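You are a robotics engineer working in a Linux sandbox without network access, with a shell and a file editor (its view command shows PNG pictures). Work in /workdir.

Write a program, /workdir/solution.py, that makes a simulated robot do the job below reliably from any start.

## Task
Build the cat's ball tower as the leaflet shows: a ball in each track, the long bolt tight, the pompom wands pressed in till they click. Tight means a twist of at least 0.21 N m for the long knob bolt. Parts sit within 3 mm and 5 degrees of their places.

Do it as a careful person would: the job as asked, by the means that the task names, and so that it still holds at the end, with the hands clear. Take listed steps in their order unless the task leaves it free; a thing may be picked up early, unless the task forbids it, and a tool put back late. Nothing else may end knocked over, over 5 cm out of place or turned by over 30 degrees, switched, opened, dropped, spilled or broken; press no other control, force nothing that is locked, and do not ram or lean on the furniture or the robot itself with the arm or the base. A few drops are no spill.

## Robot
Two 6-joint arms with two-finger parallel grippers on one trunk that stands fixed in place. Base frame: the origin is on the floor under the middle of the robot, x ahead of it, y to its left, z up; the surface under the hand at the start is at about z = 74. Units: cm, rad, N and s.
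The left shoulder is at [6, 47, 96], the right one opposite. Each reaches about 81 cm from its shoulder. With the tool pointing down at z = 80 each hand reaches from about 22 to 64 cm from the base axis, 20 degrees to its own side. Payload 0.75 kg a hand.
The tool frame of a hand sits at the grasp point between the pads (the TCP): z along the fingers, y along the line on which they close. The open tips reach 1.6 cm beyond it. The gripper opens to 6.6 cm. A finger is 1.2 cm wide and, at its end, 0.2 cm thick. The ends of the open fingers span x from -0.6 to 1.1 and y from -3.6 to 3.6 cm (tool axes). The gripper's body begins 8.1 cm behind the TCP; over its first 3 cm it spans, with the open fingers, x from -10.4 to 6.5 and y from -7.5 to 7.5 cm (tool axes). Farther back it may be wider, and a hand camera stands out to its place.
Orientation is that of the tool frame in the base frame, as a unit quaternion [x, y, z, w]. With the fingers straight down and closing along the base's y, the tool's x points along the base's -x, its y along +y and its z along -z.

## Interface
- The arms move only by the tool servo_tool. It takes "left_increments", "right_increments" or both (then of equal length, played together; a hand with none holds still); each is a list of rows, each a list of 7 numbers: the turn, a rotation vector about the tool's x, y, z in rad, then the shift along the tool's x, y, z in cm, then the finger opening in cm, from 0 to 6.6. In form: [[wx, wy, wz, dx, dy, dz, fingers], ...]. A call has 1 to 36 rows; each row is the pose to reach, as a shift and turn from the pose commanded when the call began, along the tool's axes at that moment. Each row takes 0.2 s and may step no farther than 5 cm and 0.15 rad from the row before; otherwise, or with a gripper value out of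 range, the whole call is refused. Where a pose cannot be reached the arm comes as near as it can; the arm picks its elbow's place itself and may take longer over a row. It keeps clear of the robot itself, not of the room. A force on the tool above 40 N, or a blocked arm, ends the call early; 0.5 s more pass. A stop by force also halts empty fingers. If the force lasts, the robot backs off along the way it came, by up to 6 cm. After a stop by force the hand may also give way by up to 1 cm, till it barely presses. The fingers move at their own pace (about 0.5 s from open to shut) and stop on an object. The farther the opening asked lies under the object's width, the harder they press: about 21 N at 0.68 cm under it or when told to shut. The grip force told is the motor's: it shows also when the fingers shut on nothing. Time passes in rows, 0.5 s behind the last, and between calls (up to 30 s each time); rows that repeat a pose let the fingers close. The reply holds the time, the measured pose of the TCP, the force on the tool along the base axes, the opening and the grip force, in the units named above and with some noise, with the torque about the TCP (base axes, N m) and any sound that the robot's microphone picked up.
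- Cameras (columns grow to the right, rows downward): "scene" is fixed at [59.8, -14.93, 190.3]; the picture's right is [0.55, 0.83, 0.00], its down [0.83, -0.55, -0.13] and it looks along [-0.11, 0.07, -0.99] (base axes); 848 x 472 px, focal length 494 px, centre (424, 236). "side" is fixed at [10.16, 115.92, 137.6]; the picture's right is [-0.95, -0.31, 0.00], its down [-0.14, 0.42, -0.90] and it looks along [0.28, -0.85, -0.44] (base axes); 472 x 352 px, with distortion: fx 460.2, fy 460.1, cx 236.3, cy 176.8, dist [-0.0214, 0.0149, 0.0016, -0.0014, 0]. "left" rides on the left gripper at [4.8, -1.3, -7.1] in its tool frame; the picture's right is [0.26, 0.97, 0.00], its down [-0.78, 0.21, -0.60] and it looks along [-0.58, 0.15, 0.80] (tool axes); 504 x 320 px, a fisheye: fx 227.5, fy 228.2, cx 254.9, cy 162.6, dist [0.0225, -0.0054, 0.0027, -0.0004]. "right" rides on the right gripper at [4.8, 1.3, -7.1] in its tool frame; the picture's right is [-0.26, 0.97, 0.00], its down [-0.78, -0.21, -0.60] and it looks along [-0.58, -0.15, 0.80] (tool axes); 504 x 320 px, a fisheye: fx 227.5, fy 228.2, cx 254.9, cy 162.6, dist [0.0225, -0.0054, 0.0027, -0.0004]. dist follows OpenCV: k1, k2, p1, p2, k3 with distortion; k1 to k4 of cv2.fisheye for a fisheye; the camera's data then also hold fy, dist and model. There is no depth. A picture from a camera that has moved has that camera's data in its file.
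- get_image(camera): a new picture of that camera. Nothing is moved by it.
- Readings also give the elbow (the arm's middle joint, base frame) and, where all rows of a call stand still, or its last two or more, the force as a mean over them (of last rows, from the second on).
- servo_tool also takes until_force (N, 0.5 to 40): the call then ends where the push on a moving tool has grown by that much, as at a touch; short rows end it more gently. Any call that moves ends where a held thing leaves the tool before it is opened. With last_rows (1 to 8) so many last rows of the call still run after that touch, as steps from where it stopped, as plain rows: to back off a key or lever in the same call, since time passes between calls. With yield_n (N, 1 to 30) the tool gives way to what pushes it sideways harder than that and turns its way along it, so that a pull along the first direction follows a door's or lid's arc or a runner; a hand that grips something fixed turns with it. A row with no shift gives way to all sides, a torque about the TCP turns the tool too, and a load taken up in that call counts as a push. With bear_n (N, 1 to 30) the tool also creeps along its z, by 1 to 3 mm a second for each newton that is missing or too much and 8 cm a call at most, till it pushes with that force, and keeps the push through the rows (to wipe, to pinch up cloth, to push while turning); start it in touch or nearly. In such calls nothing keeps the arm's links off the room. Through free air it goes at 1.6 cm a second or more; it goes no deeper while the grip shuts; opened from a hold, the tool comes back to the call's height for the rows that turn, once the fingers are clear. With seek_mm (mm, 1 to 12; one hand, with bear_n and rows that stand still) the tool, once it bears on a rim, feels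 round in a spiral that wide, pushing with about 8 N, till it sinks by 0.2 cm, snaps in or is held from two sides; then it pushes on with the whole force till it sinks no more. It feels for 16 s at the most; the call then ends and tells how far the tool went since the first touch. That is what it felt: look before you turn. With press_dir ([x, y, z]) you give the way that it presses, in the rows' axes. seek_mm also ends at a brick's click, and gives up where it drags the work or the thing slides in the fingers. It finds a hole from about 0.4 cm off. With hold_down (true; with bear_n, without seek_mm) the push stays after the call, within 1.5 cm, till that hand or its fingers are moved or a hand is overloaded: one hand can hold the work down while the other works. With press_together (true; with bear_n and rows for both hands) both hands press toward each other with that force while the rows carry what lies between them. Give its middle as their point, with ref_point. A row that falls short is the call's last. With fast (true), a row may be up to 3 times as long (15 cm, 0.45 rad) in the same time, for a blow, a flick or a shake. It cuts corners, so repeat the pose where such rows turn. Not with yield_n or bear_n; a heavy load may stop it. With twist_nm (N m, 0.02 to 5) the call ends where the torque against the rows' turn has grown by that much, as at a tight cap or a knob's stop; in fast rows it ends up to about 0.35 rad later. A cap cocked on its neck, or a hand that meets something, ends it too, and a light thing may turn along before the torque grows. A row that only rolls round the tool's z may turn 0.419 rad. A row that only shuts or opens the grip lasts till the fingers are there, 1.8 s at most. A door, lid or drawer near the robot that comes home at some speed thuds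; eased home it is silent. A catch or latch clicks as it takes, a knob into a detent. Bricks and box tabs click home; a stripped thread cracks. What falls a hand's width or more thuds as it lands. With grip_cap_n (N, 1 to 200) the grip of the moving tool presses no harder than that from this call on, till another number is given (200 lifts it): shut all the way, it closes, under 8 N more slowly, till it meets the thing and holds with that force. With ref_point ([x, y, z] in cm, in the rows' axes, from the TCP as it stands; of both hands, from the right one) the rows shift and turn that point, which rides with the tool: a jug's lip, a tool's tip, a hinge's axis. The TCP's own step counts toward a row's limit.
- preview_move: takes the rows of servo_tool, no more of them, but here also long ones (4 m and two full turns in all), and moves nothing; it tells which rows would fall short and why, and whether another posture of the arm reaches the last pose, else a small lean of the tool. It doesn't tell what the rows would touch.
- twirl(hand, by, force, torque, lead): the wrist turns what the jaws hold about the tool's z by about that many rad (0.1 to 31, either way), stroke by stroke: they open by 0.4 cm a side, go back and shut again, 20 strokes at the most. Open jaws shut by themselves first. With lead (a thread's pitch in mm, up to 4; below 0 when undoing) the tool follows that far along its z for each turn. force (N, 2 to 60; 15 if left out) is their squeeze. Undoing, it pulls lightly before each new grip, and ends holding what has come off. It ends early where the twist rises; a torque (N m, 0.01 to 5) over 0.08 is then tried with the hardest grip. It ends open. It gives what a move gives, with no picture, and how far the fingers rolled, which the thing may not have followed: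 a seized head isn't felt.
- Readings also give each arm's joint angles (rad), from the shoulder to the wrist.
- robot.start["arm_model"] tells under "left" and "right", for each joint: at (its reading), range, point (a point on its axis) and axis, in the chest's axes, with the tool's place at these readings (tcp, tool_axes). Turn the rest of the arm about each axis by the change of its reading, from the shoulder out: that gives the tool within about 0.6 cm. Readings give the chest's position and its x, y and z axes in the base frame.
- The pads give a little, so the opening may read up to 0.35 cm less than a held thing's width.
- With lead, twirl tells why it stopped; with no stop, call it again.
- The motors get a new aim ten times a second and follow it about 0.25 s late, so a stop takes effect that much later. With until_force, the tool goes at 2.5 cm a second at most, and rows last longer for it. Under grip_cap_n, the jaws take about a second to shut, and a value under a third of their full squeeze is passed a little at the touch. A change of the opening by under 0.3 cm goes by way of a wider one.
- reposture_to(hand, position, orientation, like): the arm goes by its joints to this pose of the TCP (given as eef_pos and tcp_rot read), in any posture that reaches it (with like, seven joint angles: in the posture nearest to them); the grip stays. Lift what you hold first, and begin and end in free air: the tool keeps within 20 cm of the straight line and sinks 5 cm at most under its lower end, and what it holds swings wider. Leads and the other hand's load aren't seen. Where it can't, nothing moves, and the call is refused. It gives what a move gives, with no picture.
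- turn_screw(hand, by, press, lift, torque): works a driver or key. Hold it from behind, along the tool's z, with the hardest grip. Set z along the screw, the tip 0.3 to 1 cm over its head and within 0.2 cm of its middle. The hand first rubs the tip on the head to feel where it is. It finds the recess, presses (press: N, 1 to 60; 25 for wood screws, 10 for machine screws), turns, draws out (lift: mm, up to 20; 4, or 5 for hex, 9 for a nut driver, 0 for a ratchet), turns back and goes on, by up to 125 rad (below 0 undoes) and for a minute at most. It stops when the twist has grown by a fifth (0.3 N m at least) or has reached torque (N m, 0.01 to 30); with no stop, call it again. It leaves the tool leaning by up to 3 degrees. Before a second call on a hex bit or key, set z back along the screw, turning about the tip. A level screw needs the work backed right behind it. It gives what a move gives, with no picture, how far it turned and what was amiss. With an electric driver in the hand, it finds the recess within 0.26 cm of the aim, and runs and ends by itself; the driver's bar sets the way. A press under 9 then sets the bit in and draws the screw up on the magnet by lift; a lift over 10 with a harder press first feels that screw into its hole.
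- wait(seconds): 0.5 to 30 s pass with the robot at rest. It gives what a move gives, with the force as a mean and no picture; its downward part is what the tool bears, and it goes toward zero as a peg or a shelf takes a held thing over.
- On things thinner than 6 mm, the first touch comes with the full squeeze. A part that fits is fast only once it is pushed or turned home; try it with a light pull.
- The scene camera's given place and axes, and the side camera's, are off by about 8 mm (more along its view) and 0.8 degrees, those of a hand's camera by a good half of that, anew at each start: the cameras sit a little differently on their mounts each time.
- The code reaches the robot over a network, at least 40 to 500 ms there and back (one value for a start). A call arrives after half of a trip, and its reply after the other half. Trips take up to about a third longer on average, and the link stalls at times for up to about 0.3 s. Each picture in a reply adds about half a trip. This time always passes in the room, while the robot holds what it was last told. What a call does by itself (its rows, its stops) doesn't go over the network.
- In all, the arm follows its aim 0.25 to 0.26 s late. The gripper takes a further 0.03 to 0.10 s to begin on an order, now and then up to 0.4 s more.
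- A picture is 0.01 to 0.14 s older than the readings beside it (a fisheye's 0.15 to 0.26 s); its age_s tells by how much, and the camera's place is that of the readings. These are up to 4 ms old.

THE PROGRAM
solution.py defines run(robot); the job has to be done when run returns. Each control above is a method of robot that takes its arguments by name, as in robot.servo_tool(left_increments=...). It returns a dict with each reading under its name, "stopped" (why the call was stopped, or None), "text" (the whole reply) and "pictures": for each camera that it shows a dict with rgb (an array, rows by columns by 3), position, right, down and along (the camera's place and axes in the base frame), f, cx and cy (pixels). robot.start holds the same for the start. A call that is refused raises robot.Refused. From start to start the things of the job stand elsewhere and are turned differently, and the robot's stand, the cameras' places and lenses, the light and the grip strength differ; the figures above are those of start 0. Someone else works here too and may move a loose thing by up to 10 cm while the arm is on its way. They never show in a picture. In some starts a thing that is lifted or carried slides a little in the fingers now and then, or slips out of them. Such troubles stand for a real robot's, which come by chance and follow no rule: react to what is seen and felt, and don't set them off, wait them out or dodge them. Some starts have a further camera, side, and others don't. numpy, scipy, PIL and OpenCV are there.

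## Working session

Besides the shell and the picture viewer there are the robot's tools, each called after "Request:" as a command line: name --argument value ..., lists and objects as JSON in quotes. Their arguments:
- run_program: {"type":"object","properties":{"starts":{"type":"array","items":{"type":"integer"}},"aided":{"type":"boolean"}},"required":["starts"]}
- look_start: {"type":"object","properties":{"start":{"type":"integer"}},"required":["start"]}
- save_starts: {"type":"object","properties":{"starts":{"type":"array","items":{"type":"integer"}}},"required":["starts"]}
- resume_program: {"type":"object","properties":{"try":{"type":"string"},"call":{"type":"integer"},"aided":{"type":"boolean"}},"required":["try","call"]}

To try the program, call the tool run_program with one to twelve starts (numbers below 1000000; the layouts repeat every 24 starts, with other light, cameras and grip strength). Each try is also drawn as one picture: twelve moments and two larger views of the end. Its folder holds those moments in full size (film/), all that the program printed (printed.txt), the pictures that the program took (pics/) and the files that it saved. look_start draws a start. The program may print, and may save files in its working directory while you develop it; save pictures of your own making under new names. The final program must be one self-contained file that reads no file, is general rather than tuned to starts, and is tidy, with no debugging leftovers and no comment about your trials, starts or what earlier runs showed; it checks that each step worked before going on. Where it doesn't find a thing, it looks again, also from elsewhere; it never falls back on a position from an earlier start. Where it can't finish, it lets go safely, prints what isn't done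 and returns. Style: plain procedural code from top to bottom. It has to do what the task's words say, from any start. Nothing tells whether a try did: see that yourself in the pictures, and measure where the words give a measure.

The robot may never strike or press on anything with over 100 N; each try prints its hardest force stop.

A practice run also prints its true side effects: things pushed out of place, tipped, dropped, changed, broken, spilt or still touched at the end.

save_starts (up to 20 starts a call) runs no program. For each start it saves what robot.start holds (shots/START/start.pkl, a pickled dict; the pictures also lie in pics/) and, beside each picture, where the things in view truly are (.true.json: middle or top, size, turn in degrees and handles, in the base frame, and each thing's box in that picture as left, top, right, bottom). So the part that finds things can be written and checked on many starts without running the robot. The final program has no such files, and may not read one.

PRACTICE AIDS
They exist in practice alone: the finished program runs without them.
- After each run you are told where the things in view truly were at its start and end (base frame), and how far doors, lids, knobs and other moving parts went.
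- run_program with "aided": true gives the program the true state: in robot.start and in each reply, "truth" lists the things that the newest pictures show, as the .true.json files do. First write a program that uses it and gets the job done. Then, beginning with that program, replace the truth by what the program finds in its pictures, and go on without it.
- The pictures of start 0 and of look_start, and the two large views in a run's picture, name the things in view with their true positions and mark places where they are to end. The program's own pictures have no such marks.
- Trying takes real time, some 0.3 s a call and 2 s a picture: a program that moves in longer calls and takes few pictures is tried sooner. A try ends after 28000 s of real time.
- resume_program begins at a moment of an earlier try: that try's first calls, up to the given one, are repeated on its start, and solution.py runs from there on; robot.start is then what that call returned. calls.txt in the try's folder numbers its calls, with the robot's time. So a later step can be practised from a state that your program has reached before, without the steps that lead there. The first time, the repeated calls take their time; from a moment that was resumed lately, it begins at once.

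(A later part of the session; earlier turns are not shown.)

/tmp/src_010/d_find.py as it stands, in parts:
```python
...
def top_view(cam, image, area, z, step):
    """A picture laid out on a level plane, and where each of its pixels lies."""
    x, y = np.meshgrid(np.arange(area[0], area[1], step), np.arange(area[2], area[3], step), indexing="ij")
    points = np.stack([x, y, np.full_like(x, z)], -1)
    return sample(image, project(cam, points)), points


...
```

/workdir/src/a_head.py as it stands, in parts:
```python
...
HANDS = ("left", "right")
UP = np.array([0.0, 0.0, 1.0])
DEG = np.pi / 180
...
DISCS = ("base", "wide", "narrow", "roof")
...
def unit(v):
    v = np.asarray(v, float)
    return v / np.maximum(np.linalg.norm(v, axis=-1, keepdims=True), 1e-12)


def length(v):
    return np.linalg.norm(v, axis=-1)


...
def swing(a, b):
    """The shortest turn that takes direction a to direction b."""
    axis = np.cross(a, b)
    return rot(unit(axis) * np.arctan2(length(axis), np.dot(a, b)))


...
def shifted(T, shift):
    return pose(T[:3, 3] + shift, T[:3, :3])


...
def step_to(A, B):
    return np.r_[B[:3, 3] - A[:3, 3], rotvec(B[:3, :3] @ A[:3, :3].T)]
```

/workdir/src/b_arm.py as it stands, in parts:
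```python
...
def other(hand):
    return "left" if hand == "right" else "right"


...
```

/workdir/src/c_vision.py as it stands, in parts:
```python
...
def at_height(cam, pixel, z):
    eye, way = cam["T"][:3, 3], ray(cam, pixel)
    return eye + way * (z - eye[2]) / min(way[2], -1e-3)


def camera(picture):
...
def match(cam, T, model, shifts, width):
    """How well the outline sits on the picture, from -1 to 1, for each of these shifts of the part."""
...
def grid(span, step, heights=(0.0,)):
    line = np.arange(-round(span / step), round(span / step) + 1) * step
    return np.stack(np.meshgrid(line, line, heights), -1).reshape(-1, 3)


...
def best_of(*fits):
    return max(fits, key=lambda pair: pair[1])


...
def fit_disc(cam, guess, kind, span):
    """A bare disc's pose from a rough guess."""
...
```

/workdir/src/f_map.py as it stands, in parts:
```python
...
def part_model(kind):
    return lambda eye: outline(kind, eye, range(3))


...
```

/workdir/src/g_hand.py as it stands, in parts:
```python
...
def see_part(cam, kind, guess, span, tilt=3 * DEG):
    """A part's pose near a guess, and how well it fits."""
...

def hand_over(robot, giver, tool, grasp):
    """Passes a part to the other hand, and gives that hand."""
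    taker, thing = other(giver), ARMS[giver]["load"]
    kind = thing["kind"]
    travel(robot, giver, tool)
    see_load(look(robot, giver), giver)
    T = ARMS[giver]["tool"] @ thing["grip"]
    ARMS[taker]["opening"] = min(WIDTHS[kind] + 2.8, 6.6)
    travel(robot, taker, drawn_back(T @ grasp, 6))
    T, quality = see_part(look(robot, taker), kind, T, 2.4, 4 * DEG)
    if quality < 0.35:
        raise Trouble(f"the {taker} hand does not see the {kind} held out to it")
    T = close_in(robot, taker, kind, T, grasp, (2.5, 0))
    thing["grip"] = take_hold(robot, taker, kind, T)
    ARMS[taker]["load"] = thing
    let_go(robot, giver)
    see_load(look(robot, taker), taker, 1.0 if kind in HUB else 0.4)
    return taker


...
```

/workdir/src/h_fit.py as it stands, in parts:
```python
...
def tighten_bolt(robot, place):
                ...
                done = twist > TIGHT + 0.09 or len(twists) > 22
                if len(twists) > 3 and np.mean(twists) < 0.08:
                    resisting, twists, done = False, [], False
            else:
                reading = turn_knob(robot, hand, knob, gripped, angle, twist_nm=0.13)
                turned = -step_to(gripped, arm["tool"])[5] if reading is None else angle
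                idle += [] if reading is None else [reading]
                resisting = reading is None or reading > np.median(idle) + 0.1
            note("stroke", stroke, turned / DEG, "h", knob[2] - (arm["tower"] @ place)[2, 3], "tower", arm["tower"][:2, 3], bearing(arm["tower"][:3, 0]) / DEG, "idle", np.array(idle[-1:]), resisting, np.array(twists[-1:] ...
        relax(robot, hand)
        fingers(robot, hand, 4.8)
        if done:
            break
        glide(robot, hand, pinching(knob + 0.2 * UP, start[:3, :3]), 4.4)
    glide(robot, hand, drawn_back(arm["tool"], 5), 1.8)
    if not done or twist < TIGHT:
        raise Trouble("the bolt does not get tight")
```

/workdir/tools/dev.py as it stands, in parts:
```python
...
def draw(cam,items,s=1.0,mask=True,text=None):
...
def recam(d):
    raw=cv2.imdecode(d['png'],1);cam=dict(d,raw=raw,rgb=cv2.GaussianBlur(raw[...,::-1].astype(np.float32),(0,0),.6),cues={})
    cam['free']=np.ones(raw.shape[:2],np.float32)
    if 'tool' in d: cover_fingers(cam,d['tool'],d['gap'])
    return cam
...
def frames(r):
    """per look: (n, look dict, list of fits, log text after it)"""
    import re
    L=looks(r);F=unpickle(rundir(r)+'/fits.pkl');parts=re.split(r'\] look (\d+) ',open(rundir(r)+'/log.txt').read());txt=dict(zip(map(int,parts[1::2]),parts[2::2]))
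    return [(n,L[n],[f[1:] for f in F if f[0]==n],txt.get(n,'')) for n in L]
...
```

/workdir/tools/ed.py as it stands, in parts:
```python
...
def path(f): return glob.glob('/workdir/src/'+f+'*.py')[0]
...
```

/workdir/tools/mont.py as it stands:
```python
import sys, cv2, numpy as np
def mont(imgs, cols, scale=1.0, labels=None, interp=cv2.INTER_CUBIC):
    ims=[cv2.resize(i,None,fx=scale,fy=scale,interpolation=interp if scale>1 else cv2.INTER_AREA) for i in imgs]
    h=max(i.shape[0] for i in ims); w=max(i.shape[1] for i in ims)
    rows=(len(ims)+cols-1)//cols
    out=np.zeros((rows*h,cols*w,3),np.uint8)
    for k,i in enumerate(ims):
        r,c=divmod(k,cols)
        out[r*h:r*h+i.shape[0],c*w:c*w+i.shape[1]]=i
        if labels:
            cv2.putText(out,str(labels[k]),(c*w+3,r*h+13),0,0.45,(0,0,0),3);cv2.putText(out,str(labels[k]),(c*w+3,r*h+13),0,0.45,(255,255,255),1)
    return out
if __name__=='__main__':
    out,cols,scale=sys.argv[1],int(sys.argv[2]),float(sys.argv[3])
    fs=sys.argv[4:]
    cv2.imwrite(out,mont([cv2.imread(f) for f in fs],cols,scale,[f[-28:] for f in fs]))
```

View /workdir/v/a.png

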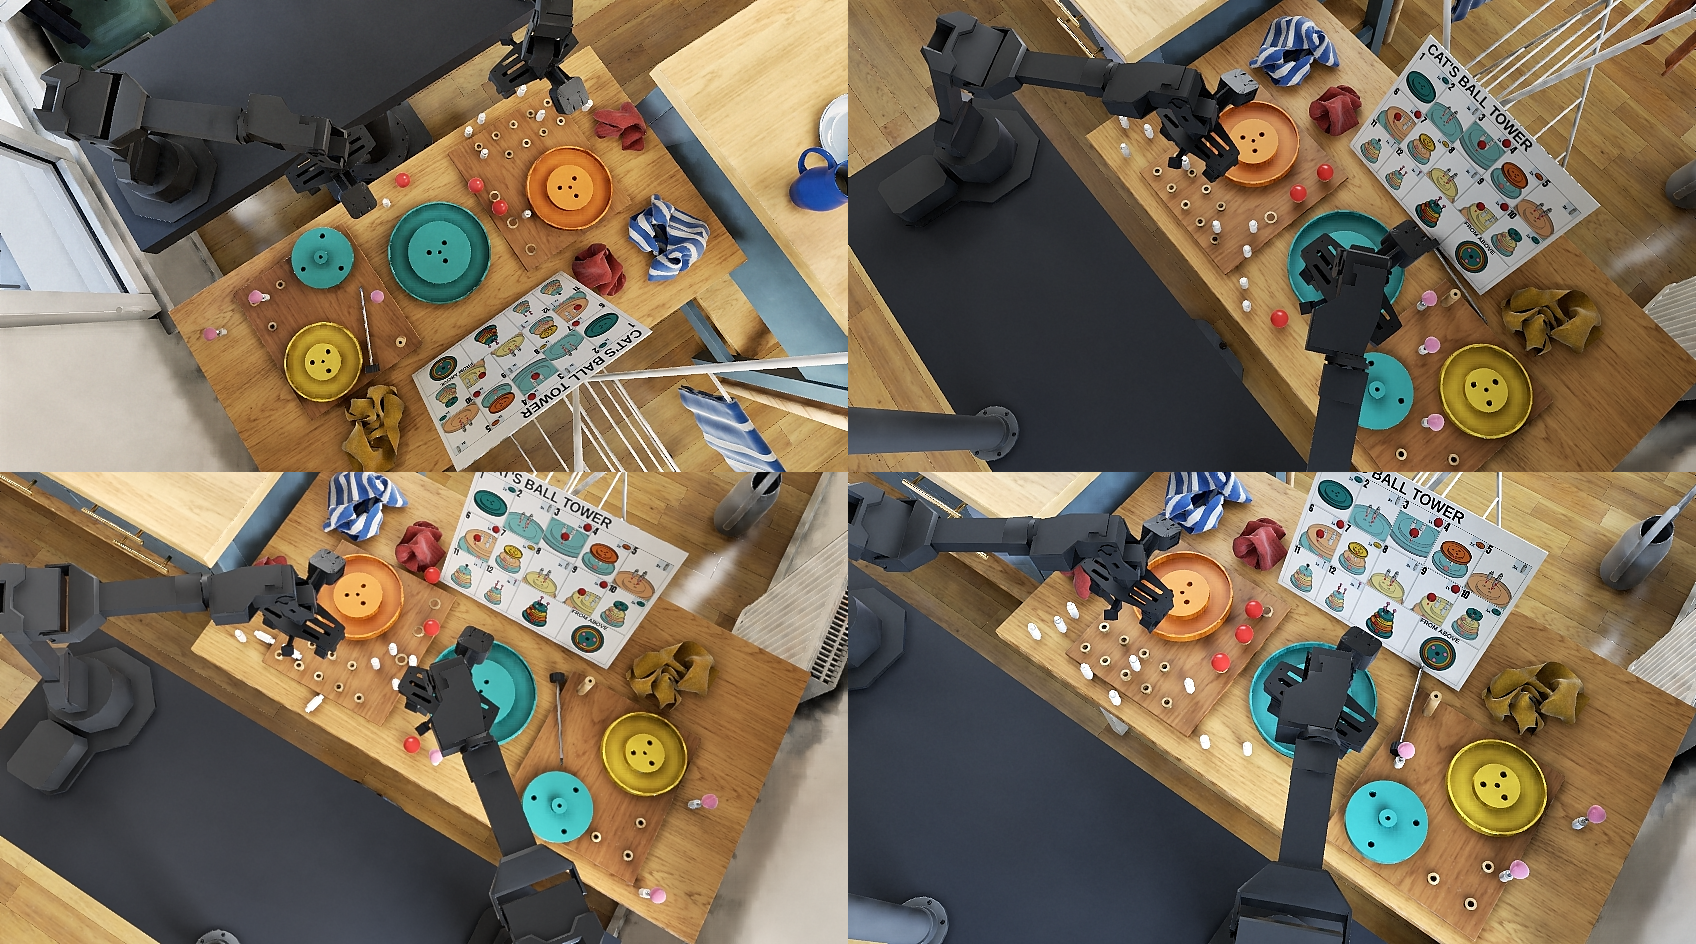

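```bash
cd /workdir; cat > tools/t.py <<'E'
from dev import *
def cam(s,n='scene'): return camera(pickle.load(open(f'/workdir/shots/{s}/start.pkl','rb'))['pictures'][n])
B={0:(52.5,-6),2:(48.3,-15.6),23:(47.5,-16),10:(47.5,-26)}
for s,px in {0:(650,70),2:(1108-848,68),23:(235,544-472),10:(1012-848,560-472)}.items():
    print(s,[at_height(cam(s),px,z)-[*B[s],0] for z in (85,90,95)])
for s,px in {2:(995-848,432),10:(910-848,915-472)}.items(): print('pole',s,[at_height(cam(s),px,z) for z in (84,89)])
for s,px in {2:(1200-848,330),10:(1100-848,735-472),23:(300,745-472),0:(250,195)}.items(): print('bench',s,[at_height(cam(s),px,z) for z in (84,89)])
sides=[s for s in range(24) if glob.glob(f'/workdir/shots/{s}/pics/*side.png')];print(sides)
cv2.imwrite('/workdir/v/a.png',mont([cv2.imread(f'/workdir/shots/{s}/pics/000_side.png') for s in sides[:6]],3))
tr=json.load(open('/workdir/shots/0/pics/000_side.true.json'));print([(t['name'],t.get('centre'),t.get('size')) for t in (tr if isinstance(tr,list) else tr['things'])][-6:])
E
python3 tools/t.py
```

```text
0 [array([-7.78, 62.04, 85.  ]), array([-7.06, 58.67, 90.  ]), array([-6.34, 55.3 , 95.  ])]
2 [array([-11.41,  61.38,  85.  ]), array([-12.38,  57.74,  90.  ]), array([-13.35,  54.09,  95.  ])]
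23 [array([-2.78, 58.67, 85.  ]), array([-4.34, 55.59, 90.  ]), array([-5.9 , 52.52, 95.  ])]
10 [array([-11.27,  61.71,  85.  ]), array([-12.96,  57.6 ,  90.  ]), array([-14.64,  53.49,  95.  ])]
pole 2 [array([-19.76,  -0.55,  84.  ]), array([-18.07,  -1.99,  89.  ])]
pole 10 [array([-20.17,   3.51,  84.  ]), array([-19.09,   1.01,  89.  ])]
bench 2 [array([17.86, -9.45, 84.  ]), array([ 17.79, -10.47,  89.  ])]
bench 10 [array([18.55, -1.08, 84.  ]), array([17.74, -3.36, 89.  ])]
bench 23 [array([16.51,  7.96, 84.  ]), array([16.28,  6.54, 89.  ])]
bench 0 [array([ 19.33, -33.93,  84.  ]), array([ 21.24, -33.04,  89.  ])]
[0, 1, 2, 3, 4, 5, 6, 7, 8, 9, 10, 11, 12, 13, 14, 15, 16, 17, 18, 19, 20, 21, 22, 23]
[('tower post', [30.8, 32.0, 76.4], [1.6, 1.6, 4.8]), ('tower post', [39.0, 15.4, 77.3], [1.6, 1.6, 4.8]), ('tower post', [56.2, 15.5, 77.3], [1.6, 1.6, 4.8]), ('cat ball', [44.1, 9.7, 76.7], [3.6, 3.6, 3.6]), ('cat ball', [33.5, -3.8, 75.8], [3.6, 3.6, 3.6]), ('cat ball', [51.5, 11.4, 76.7], [3.6, 3.6, 3.6])]
```

View /workdir/v/a.png

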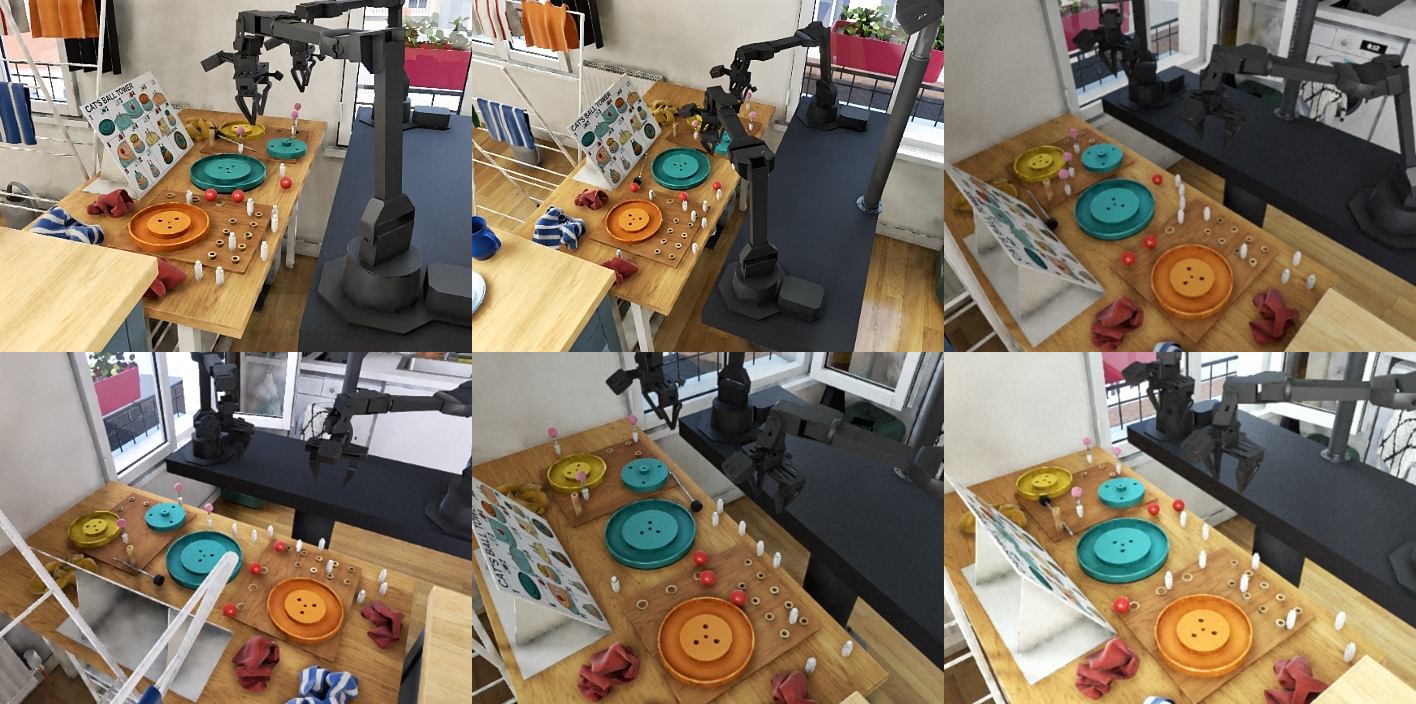

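```bash
cd /workdir; cat > tools/t.py <<'E'
from dev import *
ims=[]
for s in range(24):
    cam=camera(pickle.load(open(f'/workdir/shots/{s}/start.pkl','rb'))['pictures']['scene'])
    tr=json.load(open(glob.glob(f'/workdir/shots/{s}/pics/*scene*.true.json')[0]));tr=tr if isinstance(tr,list) else tr.get('things',tr)
    b=[t for t in tr if t['name']=='ball tower base'][0];c=b['centre']
    v,p=top_view(cam,cam['rgb'],[c[0]-25,c[0]+25,c[1]+40,c[1]+80],91,.25)
    v=np.ascontiguousarray(v[...,::-1]).astype(np.uint8)
    cv2.polylines(v,[np.array([[160,44],[60,44],[60,200]])],False,(0,0,255),1);cv2.putText(v,f"{s} {b['yaw']}",(3,12),0,.45,(255,255,255),1);ims.append(v)
cv2.imwrite('/workdir/v/a.png',mont(ims,8))
E
python3 tools/t.py
```

```text
(no output)
```

View /workdir/v/a.png

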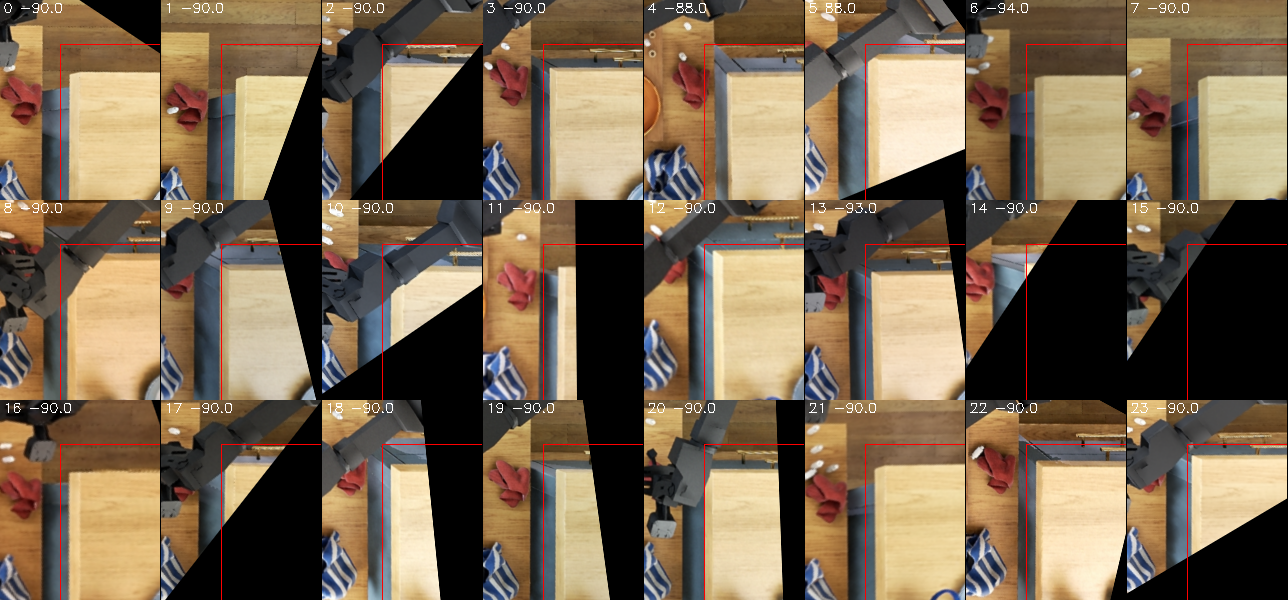

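```bash
cd /workdir; cat > /tmp/e.py <<'E'
import sys; sys.path.insert(0,'tools'); from ed import *
sub('g','def hand_over(','''def see_offer(cam, kind, guess):
    """A part that the other hand holds out, where the two arms' readings may disagree by several cm."""
    if kind in DISCS:
        return best_of(fit_disc(cam, guess, kind, 4), see_part(cam, kind, guess, 2.4, 5 * DEG))
    shifts = grid(5, 0.25, np.linspace(-3, 3, 5)) @ swing(UP, unit((guess - cam["T"])[:3, 3])).T
    scores, best = match(cam, guess, part_model(kind), shifts, 0.3) - 0.02 * length(shifts), (guess, 0.0)
    for _ in range(4):
        shift = shifts[scores.argmax()]
        scores[length(shifts - shift) < 1.4] = -1
        if best[1] < 0.7:
            best = best_of(best, see_part(cam, kind, shifted(guess, shift), 0.8, 6 * DEG))
    return best


def hand_over(''')
E
python3 /tmp/e.py; cat > tools/t.py <<'E'
from dev import *
ims=[]
for d in sorted(glob.glob('/workdir/runs/01[12]_*')):
    fr=frames(d);want=None
    for i,(n,L,F,txt) in enumerate(fr):
        if 'meeting' in txt and i+2<len(fr) and fr[i+1][1]['hand'] in HANDS and fr[i+2][1]['hand']==other(fr[i+1][1]['hand']):
            n,L,F,_=fr[i+2]
            if not F: continue
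            kind,T0,q0,prior,_=F[0];cam=recam(L);t=time.time()
            T,q=see_offer(cam,kind,prior)
            print(d[-11:],n,kind,'%.2f %.2f'%(q0,q),step_to(prior,T)*[1,1,1,57,57,57],'%.1f %.1fs'%(length((T-T0)[:3,3]),time.time()-t))
            if q<.6 or q0<.55: ims.append(draw(cam,[(T,part_model(kind))],1.5,False)[:330,200:560])
cv2.imwrite('/workdir/v/a.png',mont(ims,4))
E
python3 tools/t.py
```

```text
011_start13 52 wide 0.89 0.89 [-0.22 -0.86 -0.6  -0.79 -1.39  1.57] 0.0 0.2s
011_start16 13 wide 0.94 0.94 [-0.18  1.25  0.15  0.4   0.52  6.41] 0.0 0.1s
/011_start2 15 wide 0.96 0.96 [ 0.45  0.15 -0.14  0.15 -1.8   6.95] 0.0 0.1s
011_start21 39 post 0.53 0.55 [-2.78  0.34 -1.77  2.38 -0.89  0.31] 0.4 0.5s
011_start21 61 wide 0.58 0.62 [-1.75 -0.8   0.41 -1.73  3.37  0.94] 1.1 0.3s
011_start21 80 post 0.62 0.65 [-2.71 -0.21 -2.04  2.98 -1.06  0.45] 0.4 0.7s
011_start21 95 post 0.72 0.71 [-2.88 -0.17 -1.77  1.47 -0.85  3.1 ] 0.2 0.2s
011_start21 118 post 0.72 0.72 [-3.02  0.22 -1.32 -1.33  2.85 -2.84] 0.1 0.2s
/011_start3 53 wide 0.97 0.97 [-0.54  0.24 -0.12  1.57 -0.77  2.47] 0.0 0.2s
/011_start3 79 post 0.80 0.81 [-1.49 -0.38 -0.83  0.91  3.56  0.07] 0.1 0.2s
/011_start3 94 post 0.70 0.70 [-1.79  0.33 -1.78  0.94 -0.17  0.31] 0.2 0.5s
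/011_start4 16 wide 0.87 0.89 [-0.43 -0.68 -0.52  0.24 -1.96  4.82] 0.0 0.2s
/011_start5 53 wide 0.93 0.93 [-0.18  0.15  0.27  0.41 -0.88  5.6 ] 0.0 0.3s
/011_start8 52 wide 0.89 0.91 [ 0.73 -0.66  0.12 -0.38 -2.52  2.66] 0.0 0.3s
/011_start8 68 post 0.72 0.72 [-0.42  1.16 -0.52 -1.11  0.75  1.53] 0.3 0.3s
/011_start8 73 post 0.46 0.80 [-1.08  1.71  0.53  2.16  2.6   2.37] 2.6 0.3s
/011_start8 102 post 0.38 0.72 [ 0.03  1.4  -0.2   4.64 -0.68  7.06] 0.8 0.4s
/011_start9 19 post 0.89 0.91 [ 1.27 -0.35  1.36  1.09  1.03 -1.3 ] 0.0 0.2s
/011_start9 24 post 0.67 0.68 [-2.55  0.33 -1.26  2.04 -1.33  2.97] 0.1 0.5s
/011_start9 69 wide 0.85 0.85 [-0.92 -0.43 -0.31 -1.76  0.19 -3.13] 0.0 0.1s
012_start25 163 post 0.64 0.67 [-0.31 -0.34 -0.2  -1.31  2.34  4.13] 0.1 0.6s
012_start26 47 wide 0.84 0.84 [ 0.49 -0.43 -0.24 -0.27 -2.43  7.6 ] 0.0 0.2s
012_start26 87 post 0.71 0.71 [ 0.17  0.99 -0.63  3.78  0.63  5.37] 0.1 0.4s
012_start26 119 post 0.71 0.72 [-0.6   1.29 -0.39  3.56 -2.47  5.24] 0.4 0.5s
012_start26 135 post 0.63 0.64 [ 0.67  1.1   0.6   2.7  -3.71  5.79] 0.1 0.5s
012_start26 148 post 0.62 0.63 [ 0.88  0.8   0.4   1.73 -1.09  6.44] 0.1 0.5s
012_start26 162 post 0.61 0.63 [-0.26  0.85 -0.01  3.95 -2.96  6.09] 0.2 0.5s
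012_start27 49 wide 0.91 0.91 [-0.33  0.1   0.33  0.88 -1.32  2.14] 0.0 0.2s
012_start27 74 post 0.41 0.67 [-1.7  -0.22 -1.4   3.29 -0.18 -1.69] 6.2 0.5s
012_start27 78 post 0.36 0.66 [-3.04  0.53 -1.37 -0.57  0.75 -0.41] 0.6 0.5s
012_start27 92 post 0.85 0.84 [-1.13 -0.46 -1.16  0.64  0.8   0.29] 0.0 0.1s
012_start27 129 post 0.70 0.71 [-1.45 -0.09 -0.73  3.63 -0.32  0.15] 0.1 0.1s
012_start27 144 post 0.77 0.78 [-1.79 -0.39 -1.11  2.02 -0.43 -2.63] 0.2 0.2s
012_start27 160 post 0.66 0.71 [-1.67  0.08 -1.67  0.73 -0.07 -0.46] 0.3 0.3s
012_start28 47 wide 0.85 0.86 [-0.54 -0.19 -0.54  1.23 -1.58  4.13] 0.0 0.2s
012_start28 74 post 0.36 0.37 [-0.2   0.    2.56  5.17 -1.39 -0.84] 1.8 0.5s
012_start28 83 post 0.28 0.84 [-3.2  -0.14 -2.53  2.25  4.58  7.49] 1.1 0.2s
012_start28 86 post 0.37 0.75 [-3.94  1.09 -1.47 -0.31  1.54  5.11] 1.5 0.1s
012_start28 95 post 0.45 0.76 [-2.61 -0.65 -1.45 -2.19  1.32  5.5 ] 1.2 0.1s
012_start28 109 post 0.46 0.39 [-1.38  3.22  2.86 -3.37 -1.6   4.88] 4.3 0.6s
012_start28 113 post 0.27 0.60 [-5.02  1.2  -1.77  5.16 -2.41  6.76] 5.1 0.5s
012_start34 63 wide 0.88 0.88 [ 0.09  0.3  -0.19 -0.6   0.71 -0.58] 0.0 0.3s
012_start34 124 post 0.70 0.70 [-1.31  0.02 -0.09 -1.31  0.31  0.24] 0.1 0.3s
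012_start34 138 post 0.67 0.70 [-1.09  0.   -0.23 -3.28  0.58 -0.55] 0.4 0.5s
012_start34 152 post 0.60 0.61 [-1.01 -0.2  -0.04 -4.04  0.45 -0.14] 0.2 0.7s
012_start37 47 wide 0.90 0.90 [-0.29 -0.76 -0.24 -0.38 -1.33  0.49] 0.0 0.2s
012_start37 81 post 0.71 0.71 [-2.62  1.04 -1.5   5.77 -0.95  5.03] 0.3 0.2s
012_start37 135 post 0.65 0.65 [-2.39  0.72 -2.19  2.6  -0.22  3.82] 0.1 0.5s
012_start37 158 post 0.81 0.82 [-1.25 -0.18 -1.26  2.86  2.52 -0.46] 0.1 0.1s
012_start40 47 wide 0.90 0.91 [-0.09  1.03 -0.19 -0.21 -0.76  6.69] 0.0 0.1s
012_start40 145 ball 0.70 0.70 [-0.48  0.74 -0.23  0.    0.    0.  ] 0.0 0.1s
012_start40 169 post 0.70 0.72 [ 0.09  0.82  0.55  3.63 -1.54  1.69] 0.2 0.1s
012_start40 183 post 0.69 0.75 [ 0.01  0.8   0.63  0.9  -1.13  3.71] 0.2 0.1s
012_start40 197 post 0.74 0.78 [-0.47  0.97  0.36  4.02 -1.81  1.38] 0.4 0.1s
012_start40 210 ball 0.70 0.72 [-0.76  1.15 -0.36  0.02  0.02  0.01] 0.2 0.1s
012_start43 141 post 0.71 0.77 [ 0.79  0.64  0.55 -1.33 -1.62 -4.4 ] 0.2 0.2s
012_start44 129 post 0.48 0.81 [-0.93  0.71 -0.72  1.12  1.65 -6.18] 0.5 0.2s
012_start47 56 wide 0.61 0.62 [ 0.42  1.3  -0.79  1.82  1.63 -2.71] 0.0 0.3s
012_start47 82 post 0.72 0.73 [ 0.56  0.19 -0.55 -2.06  0.96  3.08] 0.7 0.2s
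012_start47 96 post 0.74 0.74 [ 0.4  -0.41  0.18 -0.05 -1.86 -1.71] 0.1 0.3s
012_start47 128 post 0.34 0.79 [-1.08  1.24 -1.07 -0.16  2.48 -1.53] 0.9 0.2s
012_start47 138 post 0.44 0.46 [-4.01  3.16  2.57 -3.21 -0.66  0.87] 7.1 0.5s
012_start47 142 post 0.87 0.86 [ 0.44  0.18  0.81  1.33 -1.1  -0.16] 0.0 0.2s
012_start47 156 post 0.78 0.78 [ 0.81  0.24  0.6   0.81 -0.63 -3.72] 0.0 0.2s
012_start47 171 post 0.70 0.72 [ 0.12 -0.47 -0.88  1.53  1.37 -5.4 ] 0.2 0.2s
```

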